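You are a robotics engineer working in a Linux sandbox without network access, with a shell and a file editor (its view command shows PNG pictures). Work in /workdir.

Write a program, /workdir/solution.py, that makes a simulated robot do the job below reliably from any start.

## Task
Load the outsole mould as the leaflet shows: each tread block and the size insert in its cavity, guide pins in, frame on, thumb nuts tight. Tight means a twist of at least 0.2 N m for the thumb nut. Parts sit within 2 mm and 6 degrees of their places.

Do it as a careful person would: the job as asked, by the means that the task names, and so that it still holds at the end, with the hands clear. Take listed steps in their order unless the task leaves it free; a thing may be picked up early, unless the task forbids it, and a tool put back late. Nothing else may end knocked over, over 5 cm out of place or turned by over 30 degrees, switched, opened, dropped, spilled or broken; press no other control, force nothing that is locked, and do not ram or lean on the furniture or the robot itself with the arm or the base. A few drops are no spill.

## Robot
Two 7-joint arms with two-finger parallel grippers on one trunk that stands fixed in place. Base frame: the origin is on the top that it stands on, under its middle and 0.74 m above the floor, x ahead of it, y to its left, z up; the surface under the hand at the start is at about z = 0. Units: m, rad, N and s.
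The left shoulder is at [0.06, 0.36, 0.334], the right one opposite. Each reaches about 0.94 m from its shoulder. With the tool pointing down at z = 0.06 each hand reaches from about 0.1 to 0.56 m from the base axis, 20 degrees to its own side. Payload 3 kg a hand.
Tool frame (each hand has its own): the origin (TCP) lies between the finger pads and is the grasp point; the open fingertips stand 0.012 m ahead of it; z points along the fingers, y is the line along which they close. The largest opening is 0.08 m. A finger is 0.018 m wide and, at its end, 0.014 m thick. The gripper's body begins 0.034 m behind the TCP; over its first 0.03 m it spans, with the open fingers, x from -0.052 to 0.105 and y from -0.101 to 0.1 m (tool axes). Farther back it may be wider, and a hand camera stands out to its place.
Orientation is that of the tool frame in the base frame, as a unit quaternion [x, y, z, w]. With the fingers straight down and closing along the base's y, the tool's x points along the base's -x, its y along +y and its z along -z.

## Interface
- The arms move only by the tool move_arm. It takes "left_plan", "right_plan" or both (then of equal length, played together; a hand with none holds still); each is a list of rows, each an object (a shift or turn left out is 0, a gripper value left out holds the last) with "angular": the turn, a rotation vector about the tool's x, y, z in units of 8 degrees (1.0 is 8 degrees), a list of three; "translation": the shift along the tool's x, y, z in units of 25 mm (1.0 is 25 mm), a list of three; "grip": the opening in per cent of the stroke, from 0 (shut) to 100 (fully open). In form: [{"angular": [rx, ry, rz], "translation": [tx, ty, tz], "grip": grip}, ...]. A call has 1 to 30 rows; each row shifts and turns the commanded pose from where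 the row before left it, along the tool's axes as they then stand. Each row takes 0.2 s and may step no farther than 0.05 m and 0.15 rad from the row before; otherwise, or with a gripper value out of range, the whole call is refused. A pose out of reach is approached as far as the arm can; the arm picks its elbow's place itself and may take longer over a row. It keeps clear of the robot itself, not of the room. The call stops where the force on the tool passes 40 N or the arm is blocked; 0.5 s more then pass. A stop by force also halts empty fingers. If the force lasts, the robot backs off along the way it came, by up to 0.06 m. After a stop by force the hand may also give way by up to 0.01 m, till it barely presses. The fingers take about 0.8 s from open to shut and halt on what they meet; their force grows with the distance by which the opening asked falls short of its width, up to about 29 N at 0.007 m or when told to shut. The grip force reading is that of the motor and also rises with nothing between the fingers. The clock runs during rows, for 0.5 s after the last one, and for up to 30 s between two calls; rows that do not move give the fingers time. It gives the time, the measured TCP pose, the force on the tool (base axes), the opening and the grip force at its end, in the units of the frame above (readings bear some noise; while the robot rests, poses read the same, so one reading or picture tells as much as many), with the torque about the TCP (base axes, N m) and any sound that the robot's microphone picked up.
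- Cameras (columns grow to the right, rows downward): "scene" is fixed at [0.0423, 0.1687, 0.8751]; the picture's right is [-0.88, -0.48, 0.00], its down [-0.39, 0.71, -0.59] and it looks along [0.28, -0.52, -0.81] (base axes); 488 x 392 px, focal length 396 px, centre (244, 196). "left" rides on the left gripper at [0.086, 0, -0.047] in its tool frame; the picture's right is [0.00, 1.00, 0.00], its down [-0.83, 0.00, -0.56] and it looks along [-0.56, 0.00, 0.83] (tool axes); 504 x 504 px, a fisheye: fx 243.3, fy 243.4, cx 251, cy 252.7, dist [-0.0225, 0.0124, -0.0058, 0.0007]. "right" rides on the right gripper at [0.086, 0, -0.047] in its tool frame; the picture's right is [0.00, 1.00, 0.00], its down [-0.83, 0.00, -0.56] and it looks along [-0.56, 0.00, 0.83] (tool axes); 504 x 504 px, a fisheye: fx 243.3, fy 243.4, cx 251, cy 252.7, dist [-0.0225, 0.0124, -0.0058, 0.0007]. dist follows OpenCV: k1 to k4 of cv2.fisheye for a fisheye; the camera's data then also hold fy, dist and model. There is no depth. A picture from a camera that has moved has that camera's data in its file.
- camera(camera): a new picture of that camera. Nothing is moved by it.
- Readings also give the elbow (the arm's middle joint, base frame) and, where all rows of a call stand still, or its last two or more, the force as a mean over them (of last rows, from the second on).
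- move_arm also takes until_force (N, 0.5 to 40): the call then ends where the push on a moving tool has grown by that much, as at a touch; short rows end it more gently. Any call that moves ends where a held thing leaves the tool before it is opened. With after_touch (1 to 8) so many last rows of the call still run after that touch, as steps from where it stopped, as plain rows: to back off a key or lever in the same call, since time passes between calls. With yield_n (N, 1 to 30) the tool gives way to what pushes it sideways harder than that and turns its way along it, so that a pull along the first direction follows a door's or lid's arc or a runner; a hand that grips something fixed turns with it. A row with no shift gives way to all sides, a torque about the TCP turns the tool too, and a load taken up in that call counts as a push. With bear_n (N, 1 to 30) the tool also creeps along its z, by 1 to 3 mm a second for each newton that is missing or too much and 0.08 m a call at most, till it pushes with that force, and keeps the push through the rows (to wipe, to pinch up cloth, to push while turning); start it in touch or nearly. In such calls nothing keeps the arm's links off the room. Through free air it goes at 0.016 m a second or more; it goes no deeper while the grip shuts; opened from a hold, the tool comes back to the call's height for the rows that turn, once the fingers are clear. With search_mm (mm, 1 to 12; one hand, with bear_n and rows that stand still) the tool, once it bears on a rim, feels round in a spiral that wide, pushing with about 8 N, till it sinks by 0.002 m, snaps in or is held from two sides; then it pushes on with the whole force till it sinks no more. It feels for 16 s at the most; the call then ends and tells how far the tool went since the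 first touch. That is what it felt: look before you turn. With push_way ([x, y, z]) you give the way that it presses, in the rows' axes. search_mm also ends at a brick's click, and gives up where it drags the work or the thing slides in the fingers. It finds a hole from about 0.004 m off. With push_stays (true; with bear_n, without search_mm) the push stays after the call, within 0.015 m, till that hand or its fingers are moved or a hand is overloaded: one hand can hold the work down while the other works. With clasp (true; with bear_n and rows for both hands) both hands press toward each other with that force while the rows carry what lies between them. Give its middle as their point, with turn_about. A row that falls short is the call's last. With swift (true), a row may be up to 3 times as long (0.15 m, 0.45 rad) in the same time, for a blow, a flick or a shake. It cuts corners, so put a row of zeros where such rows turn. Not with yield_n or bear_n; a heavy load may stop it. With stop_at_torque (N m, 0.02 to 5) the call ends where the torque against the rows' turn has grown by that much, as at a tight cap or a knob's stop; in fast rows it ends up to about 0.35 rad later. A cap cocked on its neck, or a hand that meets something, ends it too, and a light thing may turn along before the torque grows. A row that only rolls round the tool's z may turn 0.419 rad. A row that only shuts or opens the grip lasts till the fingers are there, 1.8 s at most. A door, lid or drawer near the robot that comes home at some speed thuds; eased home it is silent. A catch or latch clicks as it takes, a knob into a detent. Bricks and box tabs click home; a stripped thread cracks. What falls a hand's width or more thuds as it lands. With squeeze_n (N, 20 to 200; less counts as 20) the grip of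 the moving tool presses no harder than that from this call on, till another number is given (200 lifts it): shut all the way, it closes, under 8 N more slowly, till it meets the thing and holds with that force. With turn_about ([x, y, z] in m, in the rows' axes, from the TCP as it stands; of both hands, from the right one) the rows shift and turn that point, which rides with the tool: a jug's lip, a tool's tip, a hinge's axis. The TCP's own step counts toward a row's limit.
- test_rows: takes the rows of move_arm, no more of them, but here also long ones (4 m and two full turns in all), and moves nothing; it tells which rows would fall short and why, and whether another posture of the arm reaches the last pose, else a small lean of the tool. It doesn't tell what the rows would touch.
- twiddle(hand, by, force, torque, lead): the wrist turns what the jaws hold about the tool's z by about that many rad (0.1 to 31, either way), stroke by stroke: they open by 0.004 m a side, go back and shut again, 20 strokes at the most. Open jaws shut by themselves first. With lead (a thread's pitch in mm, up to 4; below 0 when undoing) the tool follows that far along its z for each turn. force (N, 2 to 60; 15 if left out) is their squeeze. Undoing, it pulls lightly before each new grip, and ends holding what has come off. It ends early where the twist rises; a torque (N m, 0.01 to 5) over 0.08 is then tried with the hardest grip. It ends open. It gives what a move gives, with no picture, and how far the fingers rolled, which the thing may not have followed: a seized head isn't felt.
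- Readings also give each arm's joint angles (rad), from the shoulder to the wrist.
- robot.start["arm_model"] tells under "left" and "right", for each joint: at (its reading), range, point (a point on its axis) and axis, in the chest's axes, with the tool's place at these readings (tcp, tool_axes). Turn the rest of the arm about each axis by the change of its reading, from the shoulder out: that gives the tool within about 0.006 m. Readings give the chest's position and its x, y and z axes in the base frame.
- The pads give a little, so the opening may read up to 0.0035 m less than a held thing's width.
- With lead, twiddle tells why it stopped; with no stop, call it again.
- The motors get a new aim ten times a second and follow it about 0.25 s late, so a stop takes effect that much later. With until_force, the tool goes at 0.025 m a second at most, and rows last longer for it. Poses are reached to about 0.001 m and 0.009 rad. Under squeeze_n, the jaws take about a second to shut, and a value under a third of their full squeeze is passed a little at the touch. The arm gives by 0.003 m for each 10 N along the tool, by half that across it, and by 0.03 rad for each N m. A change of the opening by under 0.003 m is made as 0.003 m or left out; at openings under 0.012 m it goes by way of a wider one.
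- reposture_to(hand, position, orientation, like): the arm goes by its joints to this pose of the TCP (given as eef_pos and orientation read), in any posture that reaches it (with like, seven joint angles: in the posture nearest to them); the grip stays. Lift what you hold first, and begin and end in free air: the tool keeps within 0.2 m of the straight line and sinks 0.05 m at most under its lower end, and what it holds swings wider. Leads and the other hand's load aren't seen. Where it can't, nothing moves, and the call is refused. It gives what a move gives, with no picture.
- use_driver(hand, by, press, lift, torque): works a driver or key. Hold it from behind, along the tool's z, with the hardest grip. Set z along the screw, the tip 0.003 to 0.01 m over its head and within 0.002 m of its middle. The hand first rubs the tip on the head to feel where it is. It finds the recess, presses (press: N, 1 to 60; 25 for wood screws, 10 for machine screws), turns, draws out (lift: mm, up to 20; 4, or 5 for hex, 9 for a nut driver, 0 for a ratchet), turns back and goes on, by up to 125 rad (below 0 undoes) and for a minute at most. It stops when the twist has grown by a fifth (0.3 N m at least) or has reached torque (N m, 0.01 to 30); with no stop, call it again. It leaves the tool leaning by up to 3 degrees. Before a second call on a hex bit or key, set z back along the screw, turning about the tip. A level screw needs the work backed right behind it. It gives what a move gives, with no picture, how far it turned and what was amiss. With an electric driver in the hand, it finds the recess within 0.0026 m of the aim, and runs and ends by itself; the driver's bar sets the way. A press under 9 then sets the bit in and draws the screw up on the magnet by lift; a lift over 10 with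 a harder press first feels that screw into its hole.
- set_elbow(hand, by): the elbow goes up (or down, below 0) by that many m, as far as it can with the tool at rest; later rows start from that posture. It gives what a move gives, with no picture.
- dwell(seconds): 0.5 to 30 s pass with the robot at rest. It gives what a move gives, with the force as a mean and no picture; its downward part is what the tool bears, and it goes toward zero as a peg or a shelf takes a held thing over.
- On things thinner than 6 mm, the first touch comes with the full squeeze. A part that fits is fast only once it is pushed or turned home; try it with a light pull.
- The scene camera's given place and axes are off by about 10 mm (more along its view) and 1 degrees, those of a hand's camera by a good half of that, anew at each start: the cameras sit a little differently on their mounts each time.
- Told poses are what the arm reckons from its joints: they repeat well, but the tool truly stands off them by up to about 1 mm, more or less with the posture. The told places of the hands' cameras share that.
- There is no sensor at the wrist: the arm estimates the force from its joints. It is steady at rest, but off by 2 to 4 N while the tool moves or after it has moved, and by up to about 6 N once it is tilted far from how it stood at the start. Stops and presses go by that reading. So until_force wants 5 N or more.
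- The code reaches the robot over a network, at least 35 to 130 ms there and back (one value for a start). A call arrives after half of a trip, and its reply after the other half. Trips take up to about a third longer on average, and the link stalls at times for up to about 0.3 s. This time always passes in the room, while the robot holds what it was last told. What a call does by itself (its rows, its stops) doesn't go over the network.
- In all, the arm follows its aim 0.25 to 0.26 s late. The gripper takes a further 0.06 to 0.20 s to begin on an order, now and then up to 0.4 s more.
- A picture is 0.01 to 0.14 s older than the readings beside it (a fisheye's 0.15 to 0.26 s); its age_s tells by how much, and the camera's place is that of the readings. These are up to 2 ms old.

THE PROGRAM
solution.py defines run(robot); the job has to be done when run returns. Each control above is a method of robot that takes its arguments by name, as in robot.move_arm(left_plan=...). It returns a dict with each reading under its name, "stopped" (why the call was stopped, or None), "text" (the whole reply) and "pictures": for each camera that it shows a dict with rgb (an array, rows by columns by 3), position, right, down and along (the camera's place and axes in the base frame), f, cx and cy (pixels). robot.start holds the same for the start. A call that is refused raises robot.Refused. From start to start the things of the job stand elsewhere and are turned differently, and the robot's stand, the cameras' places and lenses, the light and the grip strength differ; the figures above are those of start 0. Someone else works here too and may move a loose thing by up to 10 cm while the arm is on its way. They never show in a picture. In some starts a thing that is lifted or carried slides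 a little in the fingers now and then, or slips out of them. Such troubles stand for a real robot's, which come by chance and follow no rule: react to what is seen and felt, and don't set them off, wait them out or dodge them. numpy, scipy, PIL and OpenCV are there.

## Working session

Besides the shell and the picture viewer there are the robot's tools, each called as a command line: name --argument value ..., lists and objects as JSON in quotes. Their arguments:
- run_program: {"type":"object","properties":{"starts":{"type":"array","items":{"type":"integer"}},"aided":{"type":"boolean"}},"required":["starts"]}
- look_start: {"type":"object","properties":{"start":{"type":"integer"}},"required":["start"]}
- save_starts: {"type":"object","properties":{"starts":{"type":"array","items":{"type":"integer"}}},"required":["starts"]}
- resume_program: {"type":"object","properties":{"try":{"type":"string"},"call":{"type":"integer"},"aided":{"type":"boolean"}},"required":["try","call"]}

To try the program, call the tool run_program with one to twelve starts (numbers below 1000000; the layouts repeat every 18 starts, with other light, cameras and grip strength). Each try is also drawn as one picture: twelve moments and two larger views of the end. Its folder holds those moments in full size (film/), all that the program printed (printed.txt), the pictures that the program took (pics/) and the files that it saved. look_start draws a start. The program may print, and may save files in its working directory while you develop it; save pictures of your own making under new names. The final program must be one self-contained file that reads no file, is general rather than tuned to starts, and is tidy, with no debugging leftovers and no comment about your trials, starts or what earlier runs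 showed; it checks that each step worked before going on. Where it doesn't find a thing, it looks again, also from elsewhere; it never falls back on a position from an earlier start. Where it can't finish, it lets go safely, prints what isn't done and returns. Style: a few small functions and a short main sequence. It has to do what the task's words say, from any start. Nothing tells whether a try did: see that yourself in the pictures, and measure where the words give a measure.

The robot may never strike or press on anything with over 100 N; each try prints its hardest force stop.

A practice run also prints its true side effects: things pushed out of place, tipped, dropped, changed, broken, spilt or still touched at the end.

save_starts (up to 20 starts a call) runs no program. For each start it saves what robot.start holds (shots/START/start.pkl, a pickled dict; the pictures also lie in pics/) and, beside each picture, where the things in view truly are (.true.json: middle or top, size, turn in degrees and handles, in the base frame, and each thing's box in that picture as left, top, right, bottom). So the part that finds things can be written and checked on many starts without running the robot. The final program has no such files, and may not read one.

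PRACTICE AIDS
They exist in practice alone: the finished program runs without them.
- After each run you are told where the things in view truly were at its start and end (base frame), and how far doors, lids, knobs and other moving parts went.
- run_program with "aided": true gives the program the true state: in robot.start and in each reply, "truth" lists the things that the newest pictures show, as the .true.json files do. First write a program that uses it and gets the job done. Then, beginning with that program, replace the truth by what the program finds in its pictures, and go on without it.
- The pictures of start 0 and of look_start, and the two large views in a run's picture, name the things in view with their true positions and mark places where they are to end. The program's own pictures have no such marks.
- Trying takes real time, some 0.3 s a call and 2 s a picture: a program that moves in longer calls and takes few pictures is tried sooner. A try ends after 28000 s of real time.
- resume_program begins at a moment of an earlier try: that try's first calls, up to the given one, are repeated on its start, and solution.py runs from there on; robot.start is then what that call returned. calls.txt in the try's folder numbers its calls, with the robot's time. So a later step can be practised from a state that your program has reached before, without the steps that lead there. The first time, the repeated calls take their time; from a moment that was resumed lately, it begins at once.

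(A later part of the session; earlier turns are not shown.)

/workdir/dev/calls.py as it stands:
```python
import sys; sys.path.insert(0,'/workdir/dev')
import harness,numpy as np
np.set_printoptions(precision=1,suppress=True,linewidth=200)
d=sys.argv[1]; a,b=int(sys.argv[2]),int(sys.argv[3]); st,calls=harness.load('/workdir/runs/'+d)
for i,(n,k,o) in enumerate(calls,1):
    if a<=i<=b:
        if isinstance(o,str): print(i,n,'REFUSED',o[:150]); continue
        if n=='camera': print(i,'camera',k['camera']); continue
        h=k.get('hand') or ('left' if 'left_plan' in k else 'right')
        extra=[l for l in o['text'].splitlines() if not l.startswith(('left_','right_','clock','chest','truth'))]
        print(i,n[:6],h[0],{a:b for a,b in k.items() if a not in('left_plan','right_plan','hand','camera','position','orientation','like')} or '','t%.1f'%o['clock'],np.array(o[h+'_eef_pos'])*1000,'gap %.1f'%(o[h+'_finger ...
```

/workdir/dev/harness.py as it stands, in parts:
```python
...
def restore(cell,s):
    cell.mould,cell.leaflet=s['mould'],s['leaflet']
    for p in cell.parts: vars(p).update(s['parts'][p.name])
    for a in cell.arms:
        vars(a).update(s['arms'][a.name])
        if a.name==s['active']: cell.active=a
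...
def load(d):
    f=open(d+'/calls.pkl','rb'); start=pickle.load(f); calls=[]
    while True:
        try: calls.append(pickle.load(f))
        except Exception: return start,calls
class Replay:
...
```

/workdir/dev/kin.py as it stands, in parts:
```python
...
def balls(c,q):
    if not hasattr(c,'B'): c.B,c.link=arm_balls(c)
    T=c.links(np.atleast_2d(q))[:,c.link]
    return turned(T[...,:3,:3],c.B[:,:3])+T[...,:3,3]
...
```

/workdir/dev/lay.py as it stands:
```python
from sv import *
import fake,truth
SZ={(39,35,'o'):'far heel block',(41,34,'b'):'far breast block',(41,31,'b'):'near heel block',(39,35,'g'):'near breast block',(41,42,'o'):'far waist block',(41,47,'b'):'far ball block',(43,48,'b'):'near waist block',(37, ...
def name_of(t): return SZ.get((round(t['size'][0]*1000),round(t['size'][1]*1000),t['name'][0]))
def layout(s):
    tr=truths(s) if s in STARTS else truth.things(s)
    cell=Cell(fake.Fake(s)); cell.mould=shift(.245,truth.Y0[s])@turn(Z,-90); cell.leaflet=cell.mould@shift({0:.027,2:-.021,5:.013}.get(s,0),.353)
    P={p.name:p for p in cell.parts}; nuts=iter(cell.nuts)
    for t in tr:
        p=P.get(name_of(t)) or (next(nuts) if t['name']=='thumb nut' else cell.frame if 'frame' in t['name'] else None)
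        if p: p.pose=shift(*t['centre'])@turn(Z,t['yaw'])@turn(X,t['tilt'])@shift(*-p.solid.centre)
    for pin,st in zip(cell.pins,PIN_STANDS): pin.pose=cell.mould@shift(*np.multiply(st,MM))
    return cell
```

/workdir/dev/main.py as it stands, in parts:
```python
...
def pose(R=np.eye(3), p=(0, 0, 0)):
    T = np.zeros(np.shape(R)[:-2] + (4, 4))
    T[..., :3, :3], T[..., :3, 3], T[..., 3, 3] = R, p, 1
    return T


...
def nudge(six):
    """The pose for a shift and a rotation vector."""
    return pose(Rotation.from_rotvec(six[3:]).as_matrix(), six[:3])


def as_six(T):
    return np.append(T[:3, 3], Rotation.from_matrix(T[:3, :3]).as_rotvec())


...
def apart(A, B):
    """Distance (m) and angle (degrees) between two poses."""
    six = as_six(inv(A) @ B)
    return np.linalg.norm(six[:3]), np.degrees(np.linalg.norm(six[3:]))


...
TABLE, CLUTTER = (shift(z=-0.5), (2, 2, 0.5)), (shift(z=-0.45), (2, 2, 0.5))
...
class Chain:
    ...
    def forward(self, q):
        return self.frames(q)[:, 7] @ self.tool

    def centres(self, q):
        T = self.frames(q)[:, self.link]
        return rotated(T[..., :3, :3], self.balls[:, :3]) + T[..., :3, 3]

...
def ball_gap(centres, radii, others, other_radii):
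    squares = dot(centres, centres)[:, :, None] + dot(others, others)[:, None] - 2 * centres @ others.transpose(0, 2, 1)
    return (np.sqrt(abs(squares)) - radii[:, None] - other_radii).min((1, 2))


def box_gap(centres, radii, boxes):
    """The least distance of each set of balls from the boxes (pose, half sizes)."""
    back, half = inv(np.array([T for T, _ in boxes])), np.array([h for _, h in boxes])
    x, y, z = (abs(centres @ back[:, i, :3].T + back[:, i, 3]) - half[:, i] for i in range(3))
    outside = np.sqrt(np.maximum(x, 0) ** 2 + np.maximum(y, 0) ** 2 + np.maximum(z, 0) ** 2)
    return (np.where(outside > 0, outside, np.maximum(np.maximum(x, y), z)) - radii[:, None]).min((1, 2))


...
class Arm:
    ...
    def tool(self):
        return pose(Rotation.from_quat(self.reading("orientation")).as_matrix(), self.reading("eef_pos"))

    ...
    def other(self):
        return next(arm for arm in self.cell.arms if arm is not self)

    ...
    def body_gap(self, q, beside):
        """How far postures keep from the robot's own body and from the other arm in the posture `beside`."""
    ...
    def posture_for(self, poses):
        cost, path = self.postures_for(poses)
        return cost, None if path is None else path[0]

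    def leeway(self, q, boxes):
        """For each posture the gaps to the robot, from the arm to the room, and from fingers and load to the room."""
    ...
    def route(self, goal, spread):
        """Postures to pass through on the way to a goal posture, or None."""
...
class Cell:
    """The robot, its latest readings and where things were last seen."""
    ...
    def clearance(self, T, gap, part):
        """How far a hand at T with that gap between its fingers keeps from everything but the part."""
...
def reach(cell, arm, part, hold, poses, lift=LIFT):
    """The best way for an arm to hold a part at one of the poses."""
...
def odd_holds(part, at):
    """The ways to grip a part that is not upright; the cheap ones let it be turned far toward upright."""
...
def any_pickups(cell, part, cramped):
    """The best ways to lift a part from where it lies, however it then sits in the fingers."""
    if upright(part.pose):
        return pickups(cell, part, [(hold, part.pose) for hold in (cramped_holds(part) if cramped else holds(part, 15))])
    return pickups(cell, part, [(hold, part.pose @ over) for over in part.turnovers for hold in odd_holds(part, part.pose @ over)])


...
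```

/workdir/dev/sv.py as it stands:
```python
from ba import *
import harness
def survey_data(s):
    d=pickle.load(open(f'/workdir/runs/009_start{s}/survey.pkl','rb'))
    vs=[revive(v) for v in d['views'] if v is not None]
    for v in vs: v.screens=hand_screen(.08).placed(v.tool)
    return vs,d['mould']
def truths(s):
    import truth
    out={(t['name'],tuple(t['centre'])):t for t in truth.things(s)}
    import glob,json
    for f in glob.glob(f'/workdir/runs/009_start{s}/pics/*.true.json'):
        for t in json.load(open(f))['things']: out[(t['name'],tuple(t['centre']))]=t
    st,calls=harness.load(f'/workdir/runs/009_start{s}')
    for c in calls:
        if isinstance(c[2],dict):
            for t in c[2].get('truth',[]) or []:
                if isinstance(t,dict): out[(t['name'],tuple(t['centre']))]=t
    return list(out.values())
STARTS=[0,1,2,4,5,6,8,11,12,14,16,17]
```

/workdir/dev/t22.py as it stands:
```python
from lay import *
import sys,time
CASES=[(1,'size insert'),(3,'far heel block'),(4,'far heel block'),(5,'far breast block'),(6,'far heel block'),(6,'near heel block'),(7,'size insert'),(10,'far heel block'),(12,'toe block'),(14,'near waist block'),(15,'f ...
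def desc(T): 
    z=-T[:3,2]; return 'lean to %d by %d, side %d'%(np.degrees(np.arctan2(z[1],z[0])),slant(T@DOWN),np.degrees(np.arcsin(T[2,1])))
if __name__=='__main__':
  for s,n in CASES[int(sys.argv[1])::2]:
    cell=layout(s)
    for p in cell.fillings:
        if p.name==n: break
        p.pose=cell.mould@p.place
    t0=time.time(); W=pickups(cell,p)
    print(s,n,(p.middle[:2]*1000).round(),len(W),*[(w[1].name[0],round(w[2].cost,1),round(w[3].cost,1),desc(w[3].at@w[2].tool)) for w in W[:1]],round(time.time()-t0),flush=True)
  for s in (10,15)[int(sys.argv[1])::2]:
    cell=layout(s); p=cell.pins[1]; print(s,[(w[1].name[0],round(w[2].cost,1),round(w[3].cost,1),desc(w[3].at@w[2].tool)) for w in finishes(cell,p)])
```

View /workdir/v/a.png

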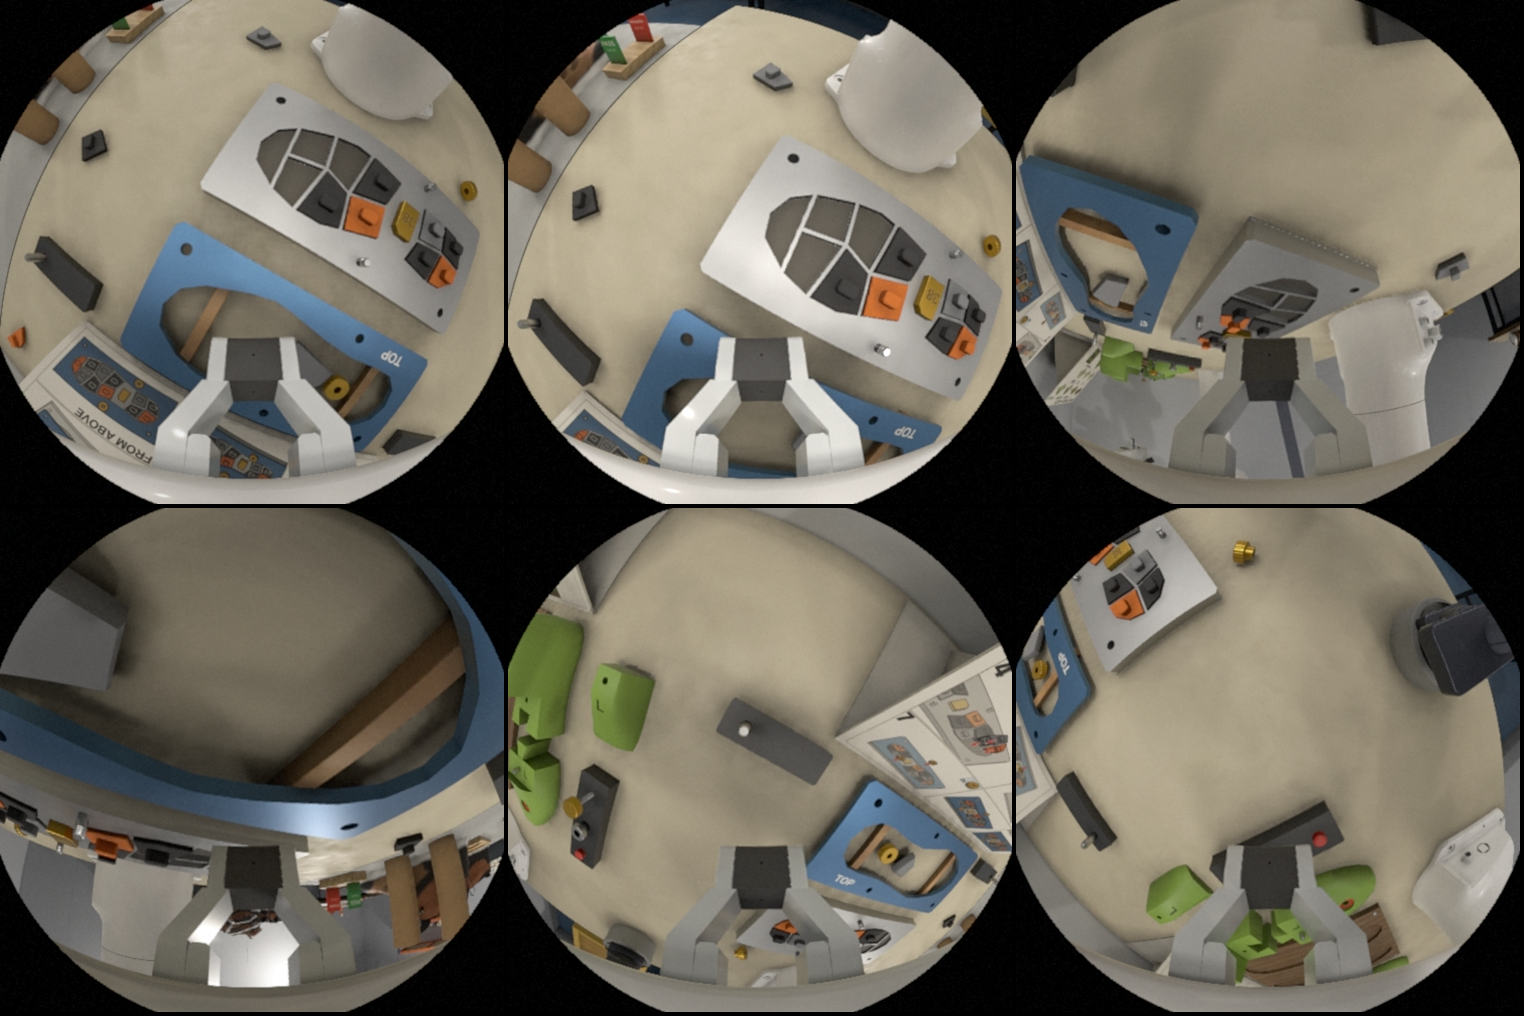

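```bash
cd /workdir/dev && cat > at.py <<'E'
from sv import *
import harness,pickle,time
from t22 import desc
def cell_at(run,n,upto=None):
    """the cell as it stood at checkpoint n of a run (readings up to call `upto`)"""
    d='/workdir/runs/'+run; r=harness.Replay(d); states=pickle.load(open(d+'/states.pkl','rb'))
    cell=Cell(r); harness.restore(cell,states[n])
    for c in r.calls[:upto or n]:
        if c[0]!='camera' and isinstance(c[2],dict): cell.readings.update(c[2])
    if upto:
        for a in cell.arms: a.aim=a.tool
    cell.P={p.name:p for p in cell.parts}
    return cell
E
cat > t50.py <<'E'
from at import *
cell=cell_at('026_start15',304); p=cell.P['near front block']; arm=cell.arms[1]
print(arm.joints,arm.tool[:3,3],cell.arms[0].joints-cell.arms[0].rest)
W=any_pickups(cell,p,True)
boxes=cell.boxes()+[CLUTTER]
for c,a,h,b in W[:8]:
    t0=time.time(); r=[arm.route(b.posture,s) for s in (.3,.4,.6,.8)]
    print(round(c,2),desc(b.at@h.tool),b.posture,b.hover[:3,3],'leeway',arm.leeway(b.posture[None],boxes)*1000,[x and len(x) for x in r],round(time.time()-t0))
E
python calls.py 026_start15 299 318 100 | cut -c1-200; OMP_NUM_THREADS=1 python t50.py
```

```text
299 move_a l  t533.3 [ 266.1 -283.8   55.8] gap 20.2 F [-0.7  0.  -0.7] T [-0.08, -0.06, 0.09] left joints allow a turn about the tool's z of: [0.698, -5.411] stops so far: 1, the hardest at 40 N
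300 move_a l  t534.5 [ 266.2 -283.8   55.7] gap 0.0 F [-0.7  0.1 -0.6] T [-0.08, -0.06, 0.09] left joints allow a turn about the tool's z of: [0.698, -5.411] stops so far: 1, the hardest at 40 N
301 move_a l {'until_force': 11} t536.8 [ 266.5 -284.1   45.9] gap 0.0 F [-0.4  1.7  4.6] T [0.01, 0.07, 0.07] left joints allow a turn about the tool's z of: [0.698, -5.585] stops so far: 1, the hard
302 move_a l  t561.1 [ 266.6 -283.7  111.9] gap 0.0 F [-0.8 -0.6 -2.5] T [0.05, -0.05, 0.02] left joints allow a turn about the tool's z of: [0.698, -3.84] stops so far: 1, the hardest at 40 N
303 repost l  t563.2 [498.1 -24.6 298.5] gap 0.0 F [-0.1 -0.3 -0.9] T [0.01, 0.03, 0.03] stops so far: 1, the hardest at 40 N
304 repost l  t567.0 [353.9 566.1 360. ] gap 0.0 F [ 0.5 -1.8 -1.4] T [0.09, 0.14, -0.07] stops so far: 1, the hardest at 40 N
305 repost r  t600.4 [ -37.3 -643.8  263.7] gap 24.9 F [ 3.3  1.7 -3.3] T [0.18, 0.32, 0.26] stops so far: 1, the hardest at 40 N
306 repost r  t604.2 [ 163.8 -544.3   97.5] gap 24.9 F [ 0.7  0.5 -1.3] T [-0.14, 0.39, 0.16] stops so far: 1, the hardest at 40 N
307 move_a r  t605.5 [ 163.8 -544.3   97.4] gap 80.1 F [ 0.6  0.5 -1.2] T [-0.13, 0.39, 0.17] right joints allow a turn about the tool's z of: [2.793, -3.316] stops so far: 1, the hardest at 40 
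308 camera right
309 move_a r  t607.3 [ 160.6 -527.5   50.3] gap 80.1 F [ 1.  -0.9  1.6] T [-0.02, 0.27, 0.3] right joints allow a turn about the tool's z of: [2.618, -2.967] stops so far: 1, the hardest at 40 
310 move_a r {'until_force': 11} t609.3 [ 160.6 -527.5   24.9] gap 80.1 F [0.5 0.6 0.5] T [-0.06, 0.08, 0.24] right joints allow a turn about the tool's z of: [2.618, -2.967] stops so far: 1, the hard
311 move_a r  t610.7 [ 160.2 -527.7   25.1] gap 15.2 F [0.2 0.  0.5] T [0.06, 0.09, 0.13] right joints allow a turn about the tool's z of: [2.618, -2.967] stops so far: 1, the hardest at 40 
312 move_a r  t611.9 [ 163.  -544.3   97.4] gap 15.2 F [-0.3  0.4 -2.2] T [-0.13, 0.13, -0.1] right joints allow a turn about the tool's z of: [2.618, -3.316] stops so far: 1, the hardest at 40 
313 repost r  t614.6 [ 125.2 -597.7  261.4] gap 15.0 F [ 1.6 -0.5 -3.7] T [-0.03, 0.34, -0.33] stops so far: 1, the hardest at 40 N
314 repost r  t616.7 [ 262.9 -438.2  167.8] gap 15.2 F [-1.7 -1.6  0.2] T [0.09, -0.19, -0.31] stops so far: 1, the hardest at 40 N
315 repost r  t618.0 [ 262.9 -438.4   97.8] gap 15.2 F [-1.3 -2.5 -0.4] T [0.08, -0.29, -0.15] stops so far: 1, the hardest at 40 N
316 move_a r  t619.2 [ 245.7 -438.7   35.3] gap 15.2 F [ 1.4 -2.4  0.9] T [0.18, 0.18, -0.12] right joints allow a turn about the tool's z of: [3.142, -2.793] stops so far: 1, the hardest at 40 
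317 move_a r {'until_force': 11} t621.0 [ 245.5 -438.9   25.3] gap 15.2 F [ 0.8 -0.3  3.7] T [0.11, -0.02, -0.05] right joints allow a turn about the tool's z of: [3.142, -2.967] stops so far: 1, the 
318 move_a r  t622.0 [ 245.8 -438.9   24.4] gap 27.1 F [-0.1 -1.1  1.2] T [0.24, -0.05, -0.08] right joints allow a turn about the tool's z of: [3.142, -2.967] stops so far: 1, the hardest at 40 
[-0.65 -0.61  0.03  2.58  0.02  1.18 -0.02] [ 0.35 -0.57  0.36] [-0.01 -0.    0.    0.    0.    0.   -0.01]
4.24 lean to -77 by 20, side 0 [ 0.86  0.92 -1.6   2.98  1.18  1.21 -0.6 ] [ 0.16 -0.55  0.09] leeway [[18.29 23.68 26.09]] [None, None, None, None] 3
4.56 lean to -77 by 20, side 0 [ 0.9   1.27 -1.55  2.96  1.31  1.55 -0.65] [ 0.16 -0.54  0.1 ] leeway [[23.96 24.45 34.59]] [None, None, None, None] 2
4.81 lean to -69 by 20, side 0 [ 0.96  1.36 -1.53  2.96  1.33  1.6  -0.76] [ 0.16 -0.54  0.1 ] leeway [[21.   19.42 34.59]] [None, None, 2, None] 2
4.85 lean to -77 by 28, side 0 [ 0.71  0.9  -1.53  2.89  1.07  1.3  -0.6 ] [ 0.16 -0.55  0.09] leeway [[32.19 11.68 23.54]] [None, None, None, None] 3
4.87 lean to -85 by 20, side 0 [ 0.86  1.19 -1.58  2.96  1.3   1.49 -0.55] [ 0.16 -0.55  0.1 ] leeway [[23.33 17.15 34.59]] [None, None, None, None] 3
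4.94 lean to -77 by 28, side 0 [-1.53 -0.11  0.39  2.96  0.2   0.77  0.03] [ 0.16 -0.55  0.09] leeway [[36.81  4.07 23.56]] [2, 2, 2, 2] 1
4.97 lean to -85 by 28, side 0 [ 0.66  0.97 -1.54  2.93  1.13  1.37 -0.6 ] [ 0.13 -0.54  0.09] leeway [[21.6  11.9  23.52]] [None, None, None, None] 3
4.99 lean to -77 by 28, side 0 [ 0.73  0.9  -1.54  2.91  1.08  1.3  -0.6 ] [ 0.15 -0.54  0.09] leeway [[28.68 16.31 23.54]] [None, None, 3, None] 4
```

```bash
cd /workdir/dev && cat > t51.py <<'E'
from at import *
cell=cell_at('026_start11',660); p=cell.nuts[1]
print(fmt(inv(cell.mould)@p.pose),p.middle,cell.frame.done)
H=odd_holds(p,p.pose); print(len(H))
for h in H:
    T=p.pose@h.tool; room=cell.clearance(T,h.width+SPREAD,p)
    if room>0.5*MM: print(round(h.cost,1),desc(T),'z %.1f w %.1f room %.1f'%(T[2,3]*1e3,h.width*1e3,room*1e3),[round(a.posture_for([T])[0],1) for a in cell.arms],[round(reach(cell,a,p,h,[p.pose]).cost,1) for a in cell.arms])
E
OMP_NUM_THREADS=1 python t51.py | head -70
```

```text
Traceback (most recent call last):
  File "/workdir/dev/t51.py", line 3, in <module>
    print(fmt(inv(cell.mould)@p.pose),p.middle,cell.frame.done)
              ~~~~~~~~~~~~~~~^~~~~~~
ValueError: matmul: Input operand 1 does not have enough dimensions (has 0, gufunc core with signature (n?,k),(k,m?)->(n?,m?) requires 1)
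```

```bash
cd /workdir/dev && cat > t52.py <<'E'
from at import *
import glob,os
# all refused repostures in recent runs
for d in sorted(glob.glob('/workdir/runs/02[06]_*')):
    if not os.path.exists(d+'/states.pkl'): continue
    st,calls=harness.load(d); states=pickle.load(open(d+'/states.pkl','rb'))
    cell=cell_at(os.path.basename(d),min(states)); cell.readings=dict(st); tot=0
    for i,(n,k,o) in enumerate(calls,1):
        if n=='reposture_to':
            tot+=1
            if isinstance(o,str):
                arm=cell.arms[k['hand']=='right']; a,b=arm.joints,np.array(k['like']); q=np.linspace(a,b,40)
                g=arm.body_gap(q,arm.other.joints)*1000; tcp=arm.chain.forward(q)[:,:3,3]
                stray=np.linalg.norm(tcp-np.linspace(tcp[0],tcp[-1],40),axis=1).max()
                print(os.path.basename(d),i,arm.name,o[:22],'gap0 %.0f min %.0f end %.0f'%(g[0],g.min(),g[-1]),'stray %.0f sink %.0f'%(stray*1e3,(min(tcp[0,2],tcp[-1,2])-tcp[:,2].min())*1e3),(tcp[0]*1000).round(),(tcp[-1]*1000).round(),b.round(1),'d',(b-a).round(1))
        if n!='camera' and isinstance(o,dict): cell.readings.update(o)
    print(d,tot)
E
OMP_NUM_THREADS=1 python t52.py 2>&1 | cut -c1-250
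```

```text
020_start11 42 left it found no way there; gap0 78 min 0 end 0 stray 19 sink 0 [ 406. -158.  325.] [ 231. -254.  110.] [ 0.4  1.3  1.3  1.6 -1.1  1.5  0.8] d [ 0.3  0.4 -0.2 -0.1  0.1 -0.3  1.5]
020_start11 43 left it found no way there; gap0 78 min 0 end 0 stray 19 sink 0 [ 406. -158.  325.] [ 231. -254.  110.] [ 0.4  1.3  1.3  1.6 -1.1  1.5  0.8] d [ 0.3  0.4 -0.2 -0.1  0.1 -0.3  1.5]
020_start11 45 left it found no way there; gap0 49 min 0 end 0 stray 18 sink 0 [ 367. -195.  332.] [ 231. -254.  110.] [ 0.4  1.3  1.3  1.6 -1.1  1.5  0.8] d [ 0.2  0.4 -0.1  0.  -0.1 -0.2  1.1]
020_start11 47 left it found no way there; gap0 49 min 0 end 0 stray 30 sink 0 [ 368. -195.  402.] [ 231. -254.  110.] [ 0.4  1.3  1.3  1.6 -1.1  1.5  0.8] d [ 0.2  0.5 -0.1  0.2 -0.1 -0.3  1.2]
/workdir/runs/020_start11 209
020_start15 135 right it found no way there; gap0 88 min 36 end 36 stray 152 sink 30 [521. -38. 393.] [ 319. -253.  116.] [ 2.5  0.5 -1.9  2.9  0.8  0.7  0.9] d [ 1.6  0.8 -1.6  0.5  1.   0.6  0.6]
/workdir/runs/020_start15 109
/workdir/runs/020_start3 68
/workdir/runs/020_start4 91
/workdir/runs/020_start6 55
/workdir/runs/020_start8 110
026_start11 140 left it found no way there; gap0 18 min 18 end 66 stray 20 sink 0 [ 124. -140.   98.] [ 320. -160.  175.] [ 0.1  0.5  1.   2.3 -1.5  0.6 -1.8] d [-0.8  0.1  0.5 -0.1 -1.1  0.1 -1.8]
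026_start11 142 left it found no way there; gap0 46 min 10 end 10 stray 26 sink 1 [ 154. -198.  165.] [ 261. -281.  112.] [ 0.4  1.   1.1  1.7 -1.   1.1 -2.9] d [-0.   0.3  0.2 -0.2 -1.3 -0.1 -0.9]
026_start11 237 left it found no way there; gap0 4 min 4 end 86 stray 12 sink 0 [ 227. -266.  112.] [ 290. -139.   99.] [0.7 0.5 0.4 2.1 0.1 0.7 1. ] d [-0.3 -0.1  0.1  0.1  0.3  0.4  4.3]
026_start11 238 left it found no way there; gap0 4 min 4 end 86 stray 12 sink 0 [ 227. -266.  112.] [ 290. -139.   99.] [0.7 0.5 0.4 2.1 0.1 0.7 1. ] d [-0.3 -0.1  0.1  0.1  0.3  0.4  4.3]
026_start11 404 right it found no way there; gap0 93 min 46 end 51 stray 89 sink 11 [ 136. -665.  272.] [ 294. -434.  109.] [ 1.6  0.8 -1.6  2.8  0.8  1.1 -0.8] d [ 2.   0.8 -1.1  0.4  1.4 -0.7 -0.9]
026_start11 405 right it found no way there; gap0 93 min 46 end 51 stray 89 sink 11 [ 136. -665.  272.] [ 294. -434.  109.] [ 1.6  0.8 -1.6  2.8  0.8  1.1 -0.8] d [ 2.   0.8 -1.1  0.4  1.4 -0.7 -0.9]
026_start11 407 right it found no way there; gap0 75 min 37 end 51 stray 77 sink 10 [ 202. -544.  240.] [ 294. -434.  109.] [ 1.6  0.8 -1.6  2.8  0.8  1.1 -0.8] d [ 1.5  0.8 -0.9  0.3  1.1 -0.7 -0.7]
026_start11 409 right it found no way there; gap0 33 min 22 end 51 stray 70 sink 8 [ 220. -462.  234.] [ 294. -434.  109.] [ 1.6  0.8 -1.6  2.8  0.8  1.1 -0.8] d [ 1.1  0.9 -0.6  0.2  0.9 -0.7 -0.7]
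026_start11 410 right it found no way there; gap0 33 min 16 end 34 stray 81 sink 3 [ 220. -462.  234.] [  75. -578.   95.] [ 0.2  0.9 -1.6  2.9  1.2  1.4 -0.2] d [-0.3  1.1 -0.6  0.3  1.3 -0.4 -0.2]
026_start11 411 right it found no way there; gap0 33 min 16 end 34 stray 81 sink 3 [ 220. -462.  234.] [  75. -578.   95.] [ 0.2  0.9 -1.6  2.9  1.2  1.4 -0.2] d [-0.3  1.1 -0.6  0.3  1.3 -0.4 -0.2]
026_start11 458 right it found no way there; gap0 73 min 21 end 38 stray 67 sink 5 [ 229. -527.  138.] [ 226. -470.  105.] [ 1.   0.9 -1.6  2.9  1.2  1.6 -0.2] d [ 0.7  0.8 -0.7  0.3  1.2  0.2 -0.1]
026_start11 459 right it found no way there; gap0 73 min 21 end 38 stray 67 sink 5 [ 229. -527.  138.] [ 226. -470.  105.] [ 1.   0.9 -1.6  2.9  1.2  1.6 -0.2] d [ 0.7  0.8 -0.7  0.3  1.2  0.2 -0.1]
026_start11 461 right it found no way there; gap0 60 min 21 end 38 stray 89 sink 2 [ 229. -527.  207.] [ 226. -470.  105.] [ 1.   0.9 -1.6  2.9  1.2  1.6 -0.2] d [ 0.8  1.1 -0.8  0.3  1.4 -0.  -0.3]
026_start11 463 right it found no way there; gap0 15 min 11 end 38 stray 70 sink 0 [ 200. -446.  228.] [ 226. -470.  105.] [ 1.   0.9 -1.6  2.9  1.2  1.6 -0.2] d [ 0.6  1.2 -0.5  0.2  1.2 -0.2 -0.5]
026_start11 495 right it found no way there; gap0 25 min 19 end 79 stray 59 sink 29 [ 154. -481.  137.] [ 339. -367.  136.] [ 1.5  0.9 -1.5  2.6  0.8  1.6 -0.7] d [ 1.8  1.  -1.  -0.3  0.9  0.3 -0.2]
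026_start11 496 right it found no way there; gap0 25 min 22 end 78 stray 55 sink 18 [ 154. -481.  137.] [ 373. -358.  168.] [ 1.5  0.7 -1.7  2.6  0.9  1.5 -0.7] d [ 1.8  0.7 -1.2 -0.3  0.9  0.2 -0.3]
/workdir/runs/026_start11 267
026_start12 64 left it found no way there; gap0 34 min 11 end 44 stray 20 sink 0 [ 251. -358.   96.] [ 314. -291.  341.] [ 0.7  0.3  0.6  2.   1.   0.3 -1.2] d [ 0.2 -0.9 -0.3  0.4  1.  -0.2 -2.9]
026_start12 167 right it found no way there; gap0 46 min 46 end 89 stray 106 sink 8 [ 256. -603.   98.] [400. -36. 207.] [ 2.  -0.1 -1.1  2.5 -0.5  0.8  1.2] d [ 1.  -0.7  0.4 -0.4 -1.7  0.1  1.4]
026_start12 268 right it found no way there; gap0 37 min 9 end 18 stray 33 sink 14 [ 170. -497.  123.] [ 253. -348.  105.] [ 1.9  0.9 -1.5  2.8  0.8  1.4 -0.7] d [ 2.1  0.8 -0.7  0.1  0.7  0.1 -0.7]
026_start12 269 right it found no way there; gap0 37 min 19 end 40 stray 36 sink 16 [ 170. -497.  123.] [ 169. -553.  128.] [ 0.6  0.6 -1.7  2.8  0.7  1.4 -0.9] d [ 0.8  0.6 -0.8 -0.   0.5  0.1 -1. ]
026_start12 271 right it found no way there; gap0 81 min 18 end 18 stray 87 sink 14 [ 390. -511.  204.] [ 253. -348.  105.] [ 1.9  0.9 -1.5  2.8  0.8  1.4 -0.7] d [ 1.6  1.  -0.7  0.3  0.6  0.2 -0.9]
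026_start12 272 right it found no way there; gap0 81 min 11 end 11 stray 69 sink 33 [ 390. -511.  204.] [ 261. -360.  161.] [ 1.8  0.7 -1.8  2.8  0.6  1.5 -0.4] d [ 1.4  0.8 -0.9  0.2  0.4  0.4 -0.7]
026_start12 273 right it found no way there; gap0 81 min 47 end 47 stray 66 sink 24 [ 390. -511.  204.] [ 246. -491.  137.] [ 1.3  0.6 -1.7  2.8  0.5  1.3 -0.7] d [ 1.   0.8 -0.8  0.2  0.3  0.2 -1. ]
026_start12 274 right it found no way there; gap0 81 min 47 end 47 stray 66 sink 24 [ 390. -511.  204.] [ 246. -491.  137.] [ 1.3  0.6 -1.7  2.8  0.5  1.3 -0.7] d [ 1.   0.8 -0.8  0.2  0.3  0.2 -1. ]
026_start12 275 right it found no way there; gap0 81 min 47 end 47 stray 66 sink 24 [ 390. -511.  204.] [ 246. -491.  137.] [ 1.3  0.6 -1.7  2.8  0.5  1.3 -0.7] d [ 1.   0.8 -0.8  0.2  0.3  0.2 -1. ]
026_start12 276 right it found no way there; gap0 81 min 47 end 47 stray 66 sink 24 [ 390. -511.  204.] [ 246. -491.  137.] [ 1.3  0.6 -1.7  2.8  0.5  1.3 -0.7] d [ 1.   0.8 -0.8  0.2  0.3  0.2 -1. ]
026_start12 492 left it found no way there; gap0 82 min 0 end 4 stray 42 sink 0 [258.  35. 113.] [  82. -226.  107.] [ 1.2  0.4  0.3  2.2 -1.   0.3  1.3] d [ 0.6  0.3 -0.2 -0.3 -0.6 -0.6  0.5]
/workdir/runs/026_start12 297
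/workdir/runs/026_start15 100
/workdir/runs/026_start3 114
/workdir/runs/026_start5 118
/workdir/runs/026_start6 123
```

```bash
cd /workdir/dev && cat > t53.py <<'E'
from at import *
import glob,os
rows=[]
for d in sorted(glob.glob('/workdir/runs/0[12][0-9]_*')):
    if not os.path.exists(d+'/states.pkl') or not os.path.exists(d+'/calls.pkl'): continue
    try:
        st,calls=harness.load(d); states=pickle.load(open(d+'/states.pkl','rb'))
        cell=cell_at(os.path.basename(d),min(states)); cell.readings=dict(st)
    except Exception as e: continue
    for i,(n,k,o) in enumerate(calls,1):
        if n=='reposture_to' and 'like' in k:
            arm=cell.arms[k['hand']=='right']; a,b=arm.joints,np.array(k['like'])
            got=None if isinstance(o,str) else np.array(o[arm.name+'_joint angles'])
            if got is None or not o['stopped']: rows.append((os.path.basename(d),i,arm.name,a,b,got,arm.other.joints))
        if n!='camera' and isinstance(o,dict): cell.readings.update(o)
pickle.dump(rows,open('rep.pkl','wb'))
ok=[r for r in rows if r[5] is not None]; dev=np.array([abs(r[5]-r[4]).max() for r in ok])
print(len(rows),len(ok),np.percentile(dev,[50,90,99,100]))
for r,dv in zip(ok,dev):
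    if dv>0.15: print(r[0],r[1],r[2],r[3].round(1),r[4].round(1),r[5].round(1))
E
OMP_NUM_THREADS=1 python t53.py 2>&1 | cut -c1-250 | head -50
```

```text
4127 3720 [0.02 0.07 0.2  0.66]
013_start7 40 left [ 0.7  0.  -0.1  2.8  0.   0.4 -1.5] [ 1.  -0.  -0.3  2.8 -0.   0.4 -1.4] [ 0.7 -0.  -0.1  2.8  0.   0.4 -1.5]
019_start0 211 right [-0.7  0.1 -0.1  2.8 -0.2  0.   0.3] [-0.3 -0.  -0.3  2.8 -0.1  0.6  0.3] [-0.6 -0.  -0.1  2.8 -0.1  0.6  0.3]
019_start1 170 right [ 0.3 -0.1  0.1  2.9  0.   0.5  0. ] [ 0.1 -0.   0.3  2.9  0.2  0.5  0.2] [ 0.3 -0.   0.1  2.9  0.2  0.5  0.3]
019_start1 213 right [ 0.9  0.   0.1  2.8 -0.   0.3 -1.8] [ 0.9  0.  -0.3  2.6 -0.6  0.4 -1.9] [ 0.8  0.  -0.1  2.6 -0.6  0.4 -1.9]
019_start1 236 right [ 0.9  0.   0.1  2.8 -0.   0.3 -1.8] [ 0.9  0.  -0.3  2.6 -0.6  0.4 -1.9] [ 0.8  0.  -0.1  2.6 -0.6  0.3 -1.9]
019_start1 447 right [-0.9  0.2 -0.1  2.  -0.1  0.9  0.5] [ 0.3 -0.   0.1  2.1 -0.2  1.6  1.1] [-0.  -0.   0.4  2.1 -0.2  1.6  1.1]
019_start11 269 right [-0.7 -0.6  0.   2.6  0.   1.2 -0. ] [ 1.1  0.1  0.   2.7 -0.1  0.6 -0.1] [ 0.9  0.1  0.2  2.7 -0.1  0.6 -0.1]
019_start11 276 right [ 0.9  0.1  0.3  2.7 -0.1  0.7 -0.1] [ 0.9 -0.  -0.2  2.3 -0.4  1.1 -0.1] [ 0.6 -0.   0.   2.3 -0.4  1.1 -0.1]
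019_start12 348 right [ 0.8  0.2  0.1  2.6 -0.1  0.4 -1.1] [ 1.3  0.  -0.2  2.4  0.   1.   0.1] [1.  0.  0.1 2.4 0.  1.  0.1]
019_start12 398 right [ 0.7  0.  -0.1  2.8  0.1  0.6  0.1] [ 0.9  0.  -0.3  2.8  0.1  0.6  0.1] [ 0.7  0.  -0.1  2.8  0.1  0.6  0.1]
019_start12 422 right [-0.5  0.  -0.3  2.8  0.   0.3  0.2] [-0.4 -0.   0.1  2.3 -0.   1.3  0.1] [-0.2 -0.  -0.1  2.3 -0.   1.3  0.1]
019_start12 428 right [-0.7  0.  -0.   2.9 -0.   0.3  0.3] [-0.9  0.   0.2  2.9 -0.   0.3  0.3] [-0.7  0.  -0.   2.9 -0.   0.3  0.3]
019_start12 430 right [-0.7  0.  -0.   2.9 -0.   0.3  0.3] [-0.9  0.   0.2  2.9 -0.   0.3  0.3] [-0.7  0.  -0.   2.9 -0.   0.3  0.3]
019_start12 441 right [-0.7  0.  -0.   2.8 -0.   0.3  0.3] [-0.9  0.   0.2  2.9 -0.   0.3  0.3] [-0.7  0.  -0.   2.9 -0.   0.3  0.3]
019_start12 443 right [-0.7  0.  -0.   2.9 -0.   0.3  0.3] [-0.9  0.   0.2  2.9 -0.   0.3  0.3] [-0.7  0.  -0.   2.9 -0.   0.3  0.3]
019_start12 457 right [-0.9  0.   0.1  2.9 -0.   0.3  0.3] [-0.2  0.  -0.5  2.9  0.1  0.3  0.1] [-0.9  0.   0.1  2.9  0.1  0.3  0.1]
019_start12 465 right [-0.7  0.  -0.1  2.9  0.   0.3  0.3] [-0.9  0.   0.2  2.9 -0.   0.3  0.3] [-0.7  0.  -0.1  2.9  0.   0.3  0.3]
019_start12 467 right [-0.7  0.  -0.1  2.9  0.   0.3  0.3] [-0.9  0.   0.2  2.9 -0.   0.3  0.3] [-0.7  0.  -0.1  2.9  0.   0.3  0.3]
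019_start12 469 right [-0.7  0.  -0.1  2.9  0.   0.3  0.3] [-0.5  0.  -0.3  2.8  0.1  0.3  0.1] [-0.7  0.  -0.1  2.8  0.1  0.3  0.1]
019_start12 477 right [-0.7  0.  -0.   2.9 -0.   0.3  0.3] [-1.   0.   0.2  2.9 -0.   0.3  0.3] [-0.7  0.  -0.   2.9 -0.   0.3  0.3]
019_start12 479 right [-0.7  0.  -0.   2.9 -0.   0.3  0.3] [-1.   0.   0.2  2.9 -0.   0.3  0.3] [-0.7  0.  -0.   2.9 -0.   0.3  0.3]
019_start12 481 right [-0.7  0.  -0.   2.9 -0.   0.3  0.3] [-1.3  0.   0.6  2.8  0.   0.3  0.2] [-0.7  0.  -0.   2.8  0.   0.3  0.2]
019_start12 560 right [ 0.7  0.1  0.   2.4 -0.6  0.4 -1.9] [ 1.3  0.  -0.2  2.4  0.   1.   0.1] [1.1 0.  0.1 2.4 0.  1.  0.1]
019_start2 44 right [-0.9  0.2  0.   2.6 -0.   0.4  0.6] [ 0.1  0.   0.3  2.8 -0.   0.3  0.7] [-0.1  0.   0.4  2.8 -0.1  0.3  0.7]
019_start2 87 right [-0.5 -0.  -0.7  2.8 -0.2  0.9 -0.1] [ 0.5 -0.1 -0.1  2.8  0.2  0.9  0.2] [ 0.3 -0.1  0.1  2.8  0.2  0.9  0.2]
019_start2 287 right [ 1.1  0.1  0.1  2.8 -0.   0.3 -0.5] [ 1.2  0.1 -0.1  2.8  0.   0.3 -0.6] [ 1.   0.1  0.1  2.8 -0.   0.3 -0.6]
019_start2 333 left [ 0.7  0.5  0.5  1.9 -0.2  0.5 -1.9] [ 0.9  0.9  0.4  1.8 -0.5 -0.3 -3.2] [ 0.9  0.9  0.3  1.8 -0.7 -0.3 -3. ]
019_start2 342 right [-0.7 -0.6  0.   2.6  0.   1.2 -0. ] [ 0.9  0.  -0.   3.   0.   0.1  1.6] [ 0.8  0.   0.1  3.  -0.   0.1  1.6]
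019_start2 371 right [-0.9  0.4  0.2  2.   0.2  1.   0.7] [-1.9 -0.1  0.2  2.5  1.2  0.3  0.8] [-1.7 -0.1 -0.   2.5  1.1  0.3  0.8]
019_start2 452 right [-1.4 -0.2 -0.1  2.8  0.1  1.   0.5] [-1.5  0.   0.   2.7  0.1  0.6  0.1] [-1.3  0.  -0.2  2.7  0.1  0.6  0.1]
019_start2 619 right [-0.7  0.2  0.1  2.4 -0.   0.5 -0.8] [-1.2  0.   0.7  2.2  0.9 -0.1 -0.2] [-1.   0.   0.5  2.2  0.9 -0.1 -0.2]
019_start5 563 right [ 0.8 -0.   0.5  2.8  0.   0.3 -2.3] [ 1.1 -0.   0.2  2.8  0.   0.3 -1.9] [ 0.8 -0.   0.5  2.8  0.   0.3 -1.9]
019_start5 567 right [ 0.9 -0.1  0.3  2.8  0.1  0.4 -2. ] [ 1.1 -0.1  0.1  2.8 -0.1  0.4 -1.5] [ 0.9 -0.1  0.3  2.8 -0.1  0.4 -1.5]
019_start6 28 left [ 1.4 -0.1 -0.2  2.6 -0.2  1.2 -0.2] [1.2 0.1 0.  2.3 0.2 1.  0.6] [ 1.4  0.1 -0.1  2.3  0.3  1.   0.5]
019_start6 55 right [ 0.8  0.2  0.5  2.7 -0.3  0.4 -2. ] [ 1.2  0.  -0.1  2.8  0.   0.3  1.1] [ 0.9  0.   0.2  2.8 -0.   0.3  1.1]
019_start6 120 left [ 1.1  0.5  0.4  2.3 -1.2  0.2  1. ] [ 0.2  0.   0.3  2.4 -0.3  0.8  0.4] [ 0.3  0.   0.2  2.4 -0.3  0.8  0.4]
019_start6 265 right [-0.1  0.1 -0.   2.3  0.3  1.   0.7] [ 0.3 -0.  -0.1  1.9  0.1  1.4  0.4] [ 0.  -0.   0.1  1.9  0.2  1.4  0.4]
019_start6 331 left [ 0.4 -0.1 -0.   2.7  0.3  1.1  0.2] [0.8 0.  0.  2.8 0.2 0.5 0.3] [0.6 0.  0.2 2.8 0.2 0.5 0.3]
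019_start6 333 left [0.6 0.  0.2 2.8 0.2 0.5 0.3] [ 0.9 -0.   0.1  2.9  0.   0.5 -0. ] [ 0.7 -0.1  0.3  2.9  0.   0.5 -0. ]
019_start6 337 left [ 0.7 -0.1  0.3  2.9  0.1  0.5 -0. ] [ 1.1  0.  -0.1  2.9  0.2  0.4  0.2] [0.7 0.  0.3 2.9 0.2 0.4 0.2]
019_start8 115 left [ 0.8  0.   0.1  2.7 -0.   0.6 -0. ] [ 0.7  0.   0.3  2.7 -0.   0.6 -0. ] [ 0.8  0.   0.1  2.7 -0.   0.6 -0. ]
019_start8 184 right [ 0.5  0.5  0.9  2.4 -0.6  0.3 -0.6] [ 1.1  0.1  0.2  2.6 -0.4  0.5  0.9] [ 0.9  0.1  0.4  2.6 -0.4  0.5  0.9]
020_start11 212 left [-0.7 -0.6  0.   2.6  0.   1.2 -0. ] [ 0.7  0.1  0.1  1.9 -0.2  1.1 -0.9] [ 0.5  0.1  0.3  1.9 -0.2  1.1 -0.9]
020_start15 36 left [ 0.9  0.9  0.2  1.3 -0.4  0.4 -2.8] [ 1.9  0.  -1.   2.9  0.   0.3 -3.3] [ 1.7  0.  -0.8  2.9  0.   0.2 -3.3]
020_start15 38 left [ 1.7  0.  -0.8  2.9  0.   0.2 -3.3] [ 1.8  0.1 -0.9  2.8  0.1  0.5 -0.2] [ 1.6  0.1 -0.7  2.8  0.   0.6 -0.2]
020_start6 49 right [ 1.3  0.  -0.6  2.8 -0.2  0.5 -0.5] [ 1.4 -0.  -0.7  2.9 -0.   0.3  1.8] [ 1.2 -0.  -0.6  2.9 -0.   0.3  1.8]
020_start6 58 right [ 1.1  0.1 -0.   2.6 -0.1  0.6 -0.4] [ 2.3  0.1 -1.2  2.8  0.2  0.4  1. ] [ 2.2  0.  -1.1  2.8  0.1  0.4  1. ]
020_start8 10 right [ 1.2 -0.1 -0.4  2.7 -0.1  0.9 -0.1] [ 1.6 -0.  -0.3  2.7 -0.8  0.5 -1.2] [ 1.4 -0.  -0.1  2.7 -0.7  0.5 -1.2]
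020_start8 165 right [ 0.9  0.3  0.3  2.3 -0.2  0.8 -0.2] [ 0.7 -0.1 -0.4  2.6 -0.1  0.7  1.4] [ 0.5 -0.1 -0.2  2.6 -0.1  0.7  1.4]
```

```bash
cd /workdir/dev && cat > t54.py <<'E'
from at import *
rows=[r for r in pickle.load(open('rep.pkl','rb')) if r[0][:3]>='019']
cell=cell_at('026_start12',255)
F=[];names=None
for d,i,nm,a,b,got,oth in rows:
    arm=cell.arms[nm=='right']; ch=arm.chain; q=np.linspace(a,b,30); T=ch.forward(q); tcp=T[:,:3,3]
    g=arm.body_gap(q,oth)*1000
    line=tcp[-1]-tcp[0]; s=((tcp-tcp[0])@line/max(line@line,1e-9)).clip(0,1)
    f=dict(gap=g[2:].min(),stray=np.linalg.norm(tcp-np.linspace(tcp[0],tcp[-1],30),axis=1).max()*1e3,sink=(min(tcp[0,2],tcp[-1,2])-tcp[:,2].min())*1e3)
    tl=np.degrees(np.arccos(-T[:,2,2].clip(-1,1))); f['tilt']=tl.max()-max(tl[0],tl[-1])
    six=as_six(inv(T[0])@T[-1]); f['ang']=max(apart(T[0]@nudge(six*k/29),T[k])[1] for k in range(30))
    C=ch.centres(q); R=ch.balls[:,3]
    for l in range(3,8):
        z=(C[:,ch.link==l,2]-R[ch.link==l]).min(1); f['sink%d'%l]=(min(z[0],z[-1])-z.min())*1e3; f['low%d'%l]=z.min()*1e3
    for l1 in range(0,4):
        for l2 in range(l1+2,8): f['g%d%d'%(l1,l2)]=ball_gap(C[:,ch.link==l1],R[ch.link==l1],C[:,ch.link==l2],R[ch.link==l2]).min()*1e3
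    for l in range(2,8): f['mast%d'%l]=box_gap(C[:,ch.link==l],R[ch.link==l],MAST).min()*1e3
    for j in range(7): f['d%d'%j]=abs(b-a)[j]; f['q%d'%j]=abs(b[j])
    names=list(f); F.append(list(f.values()))
F=np.array(F); ref=np.array([r[5] is None for r in rows]); pickle.dump((rows,F,names,ref),open('rep2.pkl','wb'))
sel=F[:,0]>10; print(sel.sum(),(ref&sel).sum())
for k,n in enumerate(names):
    print(n,'ok',np.percentile(F[sel&~ref,k],[0,1,50,99,100]).round(1),'refused',np.percentile(F[sel&ref,k],[0,10,50,90,100]).round(1))
E
OMP_NUM_THREADS=1 python t54.py 2>&1 | cut -c1-200
```

```text
3468 395
gap ok [ 10.   11.2  55.  123.9 142.8] refused [10.2 16.7 31.5 51.9 72.2]
stray ok [  0.    0.   18.1 154.2 169.7] refused [ 11.9  56.7  84.9 142.5 165.8]
sink ok [ 0.   0.   0.  17.8 44.5] refused [ 0.   0.   0.   2.9 32.9]
tilt ok [ 0.   0.   0.   9.4 40.8] refused [ 0.   0.   3.9 11.2 16.6]
ang ok [  0.    0.    2.  175.2 179.8] refused [  2.5   6.8  14.5 174.6 179.8]
sink3 ok [0.  0.  0.  0.  0.1] refused [0. 0. 0. 0. 0.]
low3 ok [204.  327.6 503.7 525.7 525.9] refused [269.3 465.5 503.1 523.6 525.5]
sink4 ok [ 0.   0.   0.   0.3 13.9] refused [ 0.   0.   0.   0.  13.8]
low4 ok [224.6 302.2 536.6 592.4 601.7] refused [323.4 511.7 535.6 549.3 593.4]
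sink5 ok [ 0.   0.   0.  17.7 81.9] refused [ 0.   0.   0.   0.  73.8]
low5 ok [ 98.4 170.9 264.7 512.  512.6] refused [117.8 222.9 249.9 268.5 423.2]
sink6 ok [  0.    0.    0.   28.1 111.2] refused [ 0.   0.   0.   2.2 74.6]
low6 ok [121.1 142.9 255.  516.9 517.5] refused [121.1 230.6 248.4 259.3 354.8]
sink7 ok [ 0.   0.   0.  30.1 83.5] refused [ 0.   0.   1.3 13.  39.1]
low7 ok [ 34.8  43.  131.8 393.9 394.4] refused [ 77.5 111.  126.  141.4 247.3]
g02 ok [119.9 119.9 119.9 119.9 119.9] refused [119.9 119.9 119.9 119.9 119.9]
g03 ok [229.1 269.9 358.8 369.8 369.9] refused [228.  339.1 358.5 368.8 369.7]
g04 ok [237.6 300.4 422.8 447.6 450.6] refused [314.6 408.6 413.5 424.2 445.7]
g05 ok [144.2 179.9 322.4 470.6 492.4] refused [149.5 222.4 251.3 304.4 420.6]
g06 ok [155.2 181.7 323.3 595.5 628.7] refused [134.1 158.7 189.1 260.7 502.3]
g07 ok [ 60.4  89.6 271.5 580.5 657.1] refused [ 51.9  60.4  74.7 187.2 545. ]
g13 ok [144.2 144.2 144.2 144.2 144.2] refused [144.2 144.2 144.2 144.2 144.2]
g14 ok [159.8 167.1 211.6 231.2 242.9] refused [166.4 201.6 213.4 225.9 239.4]
g15 ok [ 48.7  85.7 213.9 362.2 372.7] refused [ 49.4  86.5 169.5 208.  326.6]
g16 ok [ 51.5  64.5 246.6 542.4 600.2] refused [ 46.6  70.1 103.3 152.9 458.6]
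g17 ok [ 45.5  59.6 212.3 571.3 645.9] refused [ 45.7  45.7  62.  134.2 524. ]
g24 ok [44.4 44.4 44.4 44.4 44.4] refused [44.4 44.4 44.4 44.4 44.4]
g25 ok [ 47.   69.3 110.3 182.2 185.5] refused [ 58.   69.7  75.4  96.3 162. ]
g26 ok [ 43.9  73.5 233.6 413.8 434.8] refused [ 49.   49.7  86.6 139.8 363.9]
g27 ok [ 47.   67.3 226.9 489.4 529.2] refused [ 58.6  74.6 102.1 138.1 452.1]
g35 ok [44.7 44.7 44.8 44.8 44.8] refused [44.7 44.8 44.8 44.8 44.8]
g36 ok [193.1 247.4 288.6 288.7 288.7] refused [193.1 193.1 205.7 221.9 288.7]
g37 ok [225.7 266.6 368.4 390.7 392.2] refused [251.9 264.9 270.2 297.2 381.5]
mast2 ok [116.1 141.2 227.  289.4 295.1] refused [127.1 223.2 225.8 260.6 295.1]
mast3 ok [ 32.2  79.1 215.6 357.5 464.1] refused [ 57.8 179.4 240.6 284.3 506.8]
mast4 ok [ 43.  110.1 259.7 468.6 556.8] refused [ 63.7 248.8 301.9 374.6 496.9]
mast5 ok [ 25.4  35.8 287.4 558.4 660.2] refused [ 44.  225.3 302.4 453.2 531.2]
mast6 ok [ 38.3  79.9 368.7 673.2 796. ] refused [117.  278.6 350.3 525.8 583.2]
mast7 ok [ 19.5  32.1 304.8 693.8 804.2] refused [ 35.4 233.6 308.4 452.9 577. ]
d0 ok [0.  0.  0.3 1.8 3.1] refused [0.  0.1 0.4 0.8 2.4]
q0 ok [0.  0.  0.7 2.2 2.8] refused [0.  0.1 0.6 1.9 2.7]
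d1 ok [0.  0.  0.3 1.2 2.1] refused [0.  0.1 0.4 0.9 1.5]
q1 ok [0.  0.  0.3 1.2 1.5] refused [0.  0.1 0.2 0.6 1.6]
d2 ok [0.  0.  0.2 1.3 2. ] refused [0.  0.  0.4 0.7 2.5]
q2 ok [0.  0.  0.2 1.6 2.1] refused [0.  0.1 0.5 1.2 1.9]
d3 ok [0.  0.  0.2 1.1 1.7] refused [0.  0.  0.2 0.4 0.9]
q3 ok [0.6 1.1 2.6 3.  3. ] refused [1.8 2.6 2.7 2.9 3. ]
d4 ok [0.  0.  0.2 1.5 2.5] refused [0.  1.1 1.8 2.2 2.8]
q4 ok [0.  0.  0.2 1.4 2.8] refused [0.  0.3 1.5 2.7 2.8]
d5 ok [0.  0.  0.2 1.  1.7] refused [0.  0.5 0.8 1.3 1.8]
q5 ok [0.  0.1 0.8 1.8 2.2] refused [0.  0.3 0.5 1.1 1.6]
d6 ok [0.  0.  0.4 3.7 5.5] refused [0.  0.2 1.2 2.6 4.8]
q6 ok [0.  0.  0.6 3.4 3.6] refused [0.  0.2 0.9 3.2 3.4]
```

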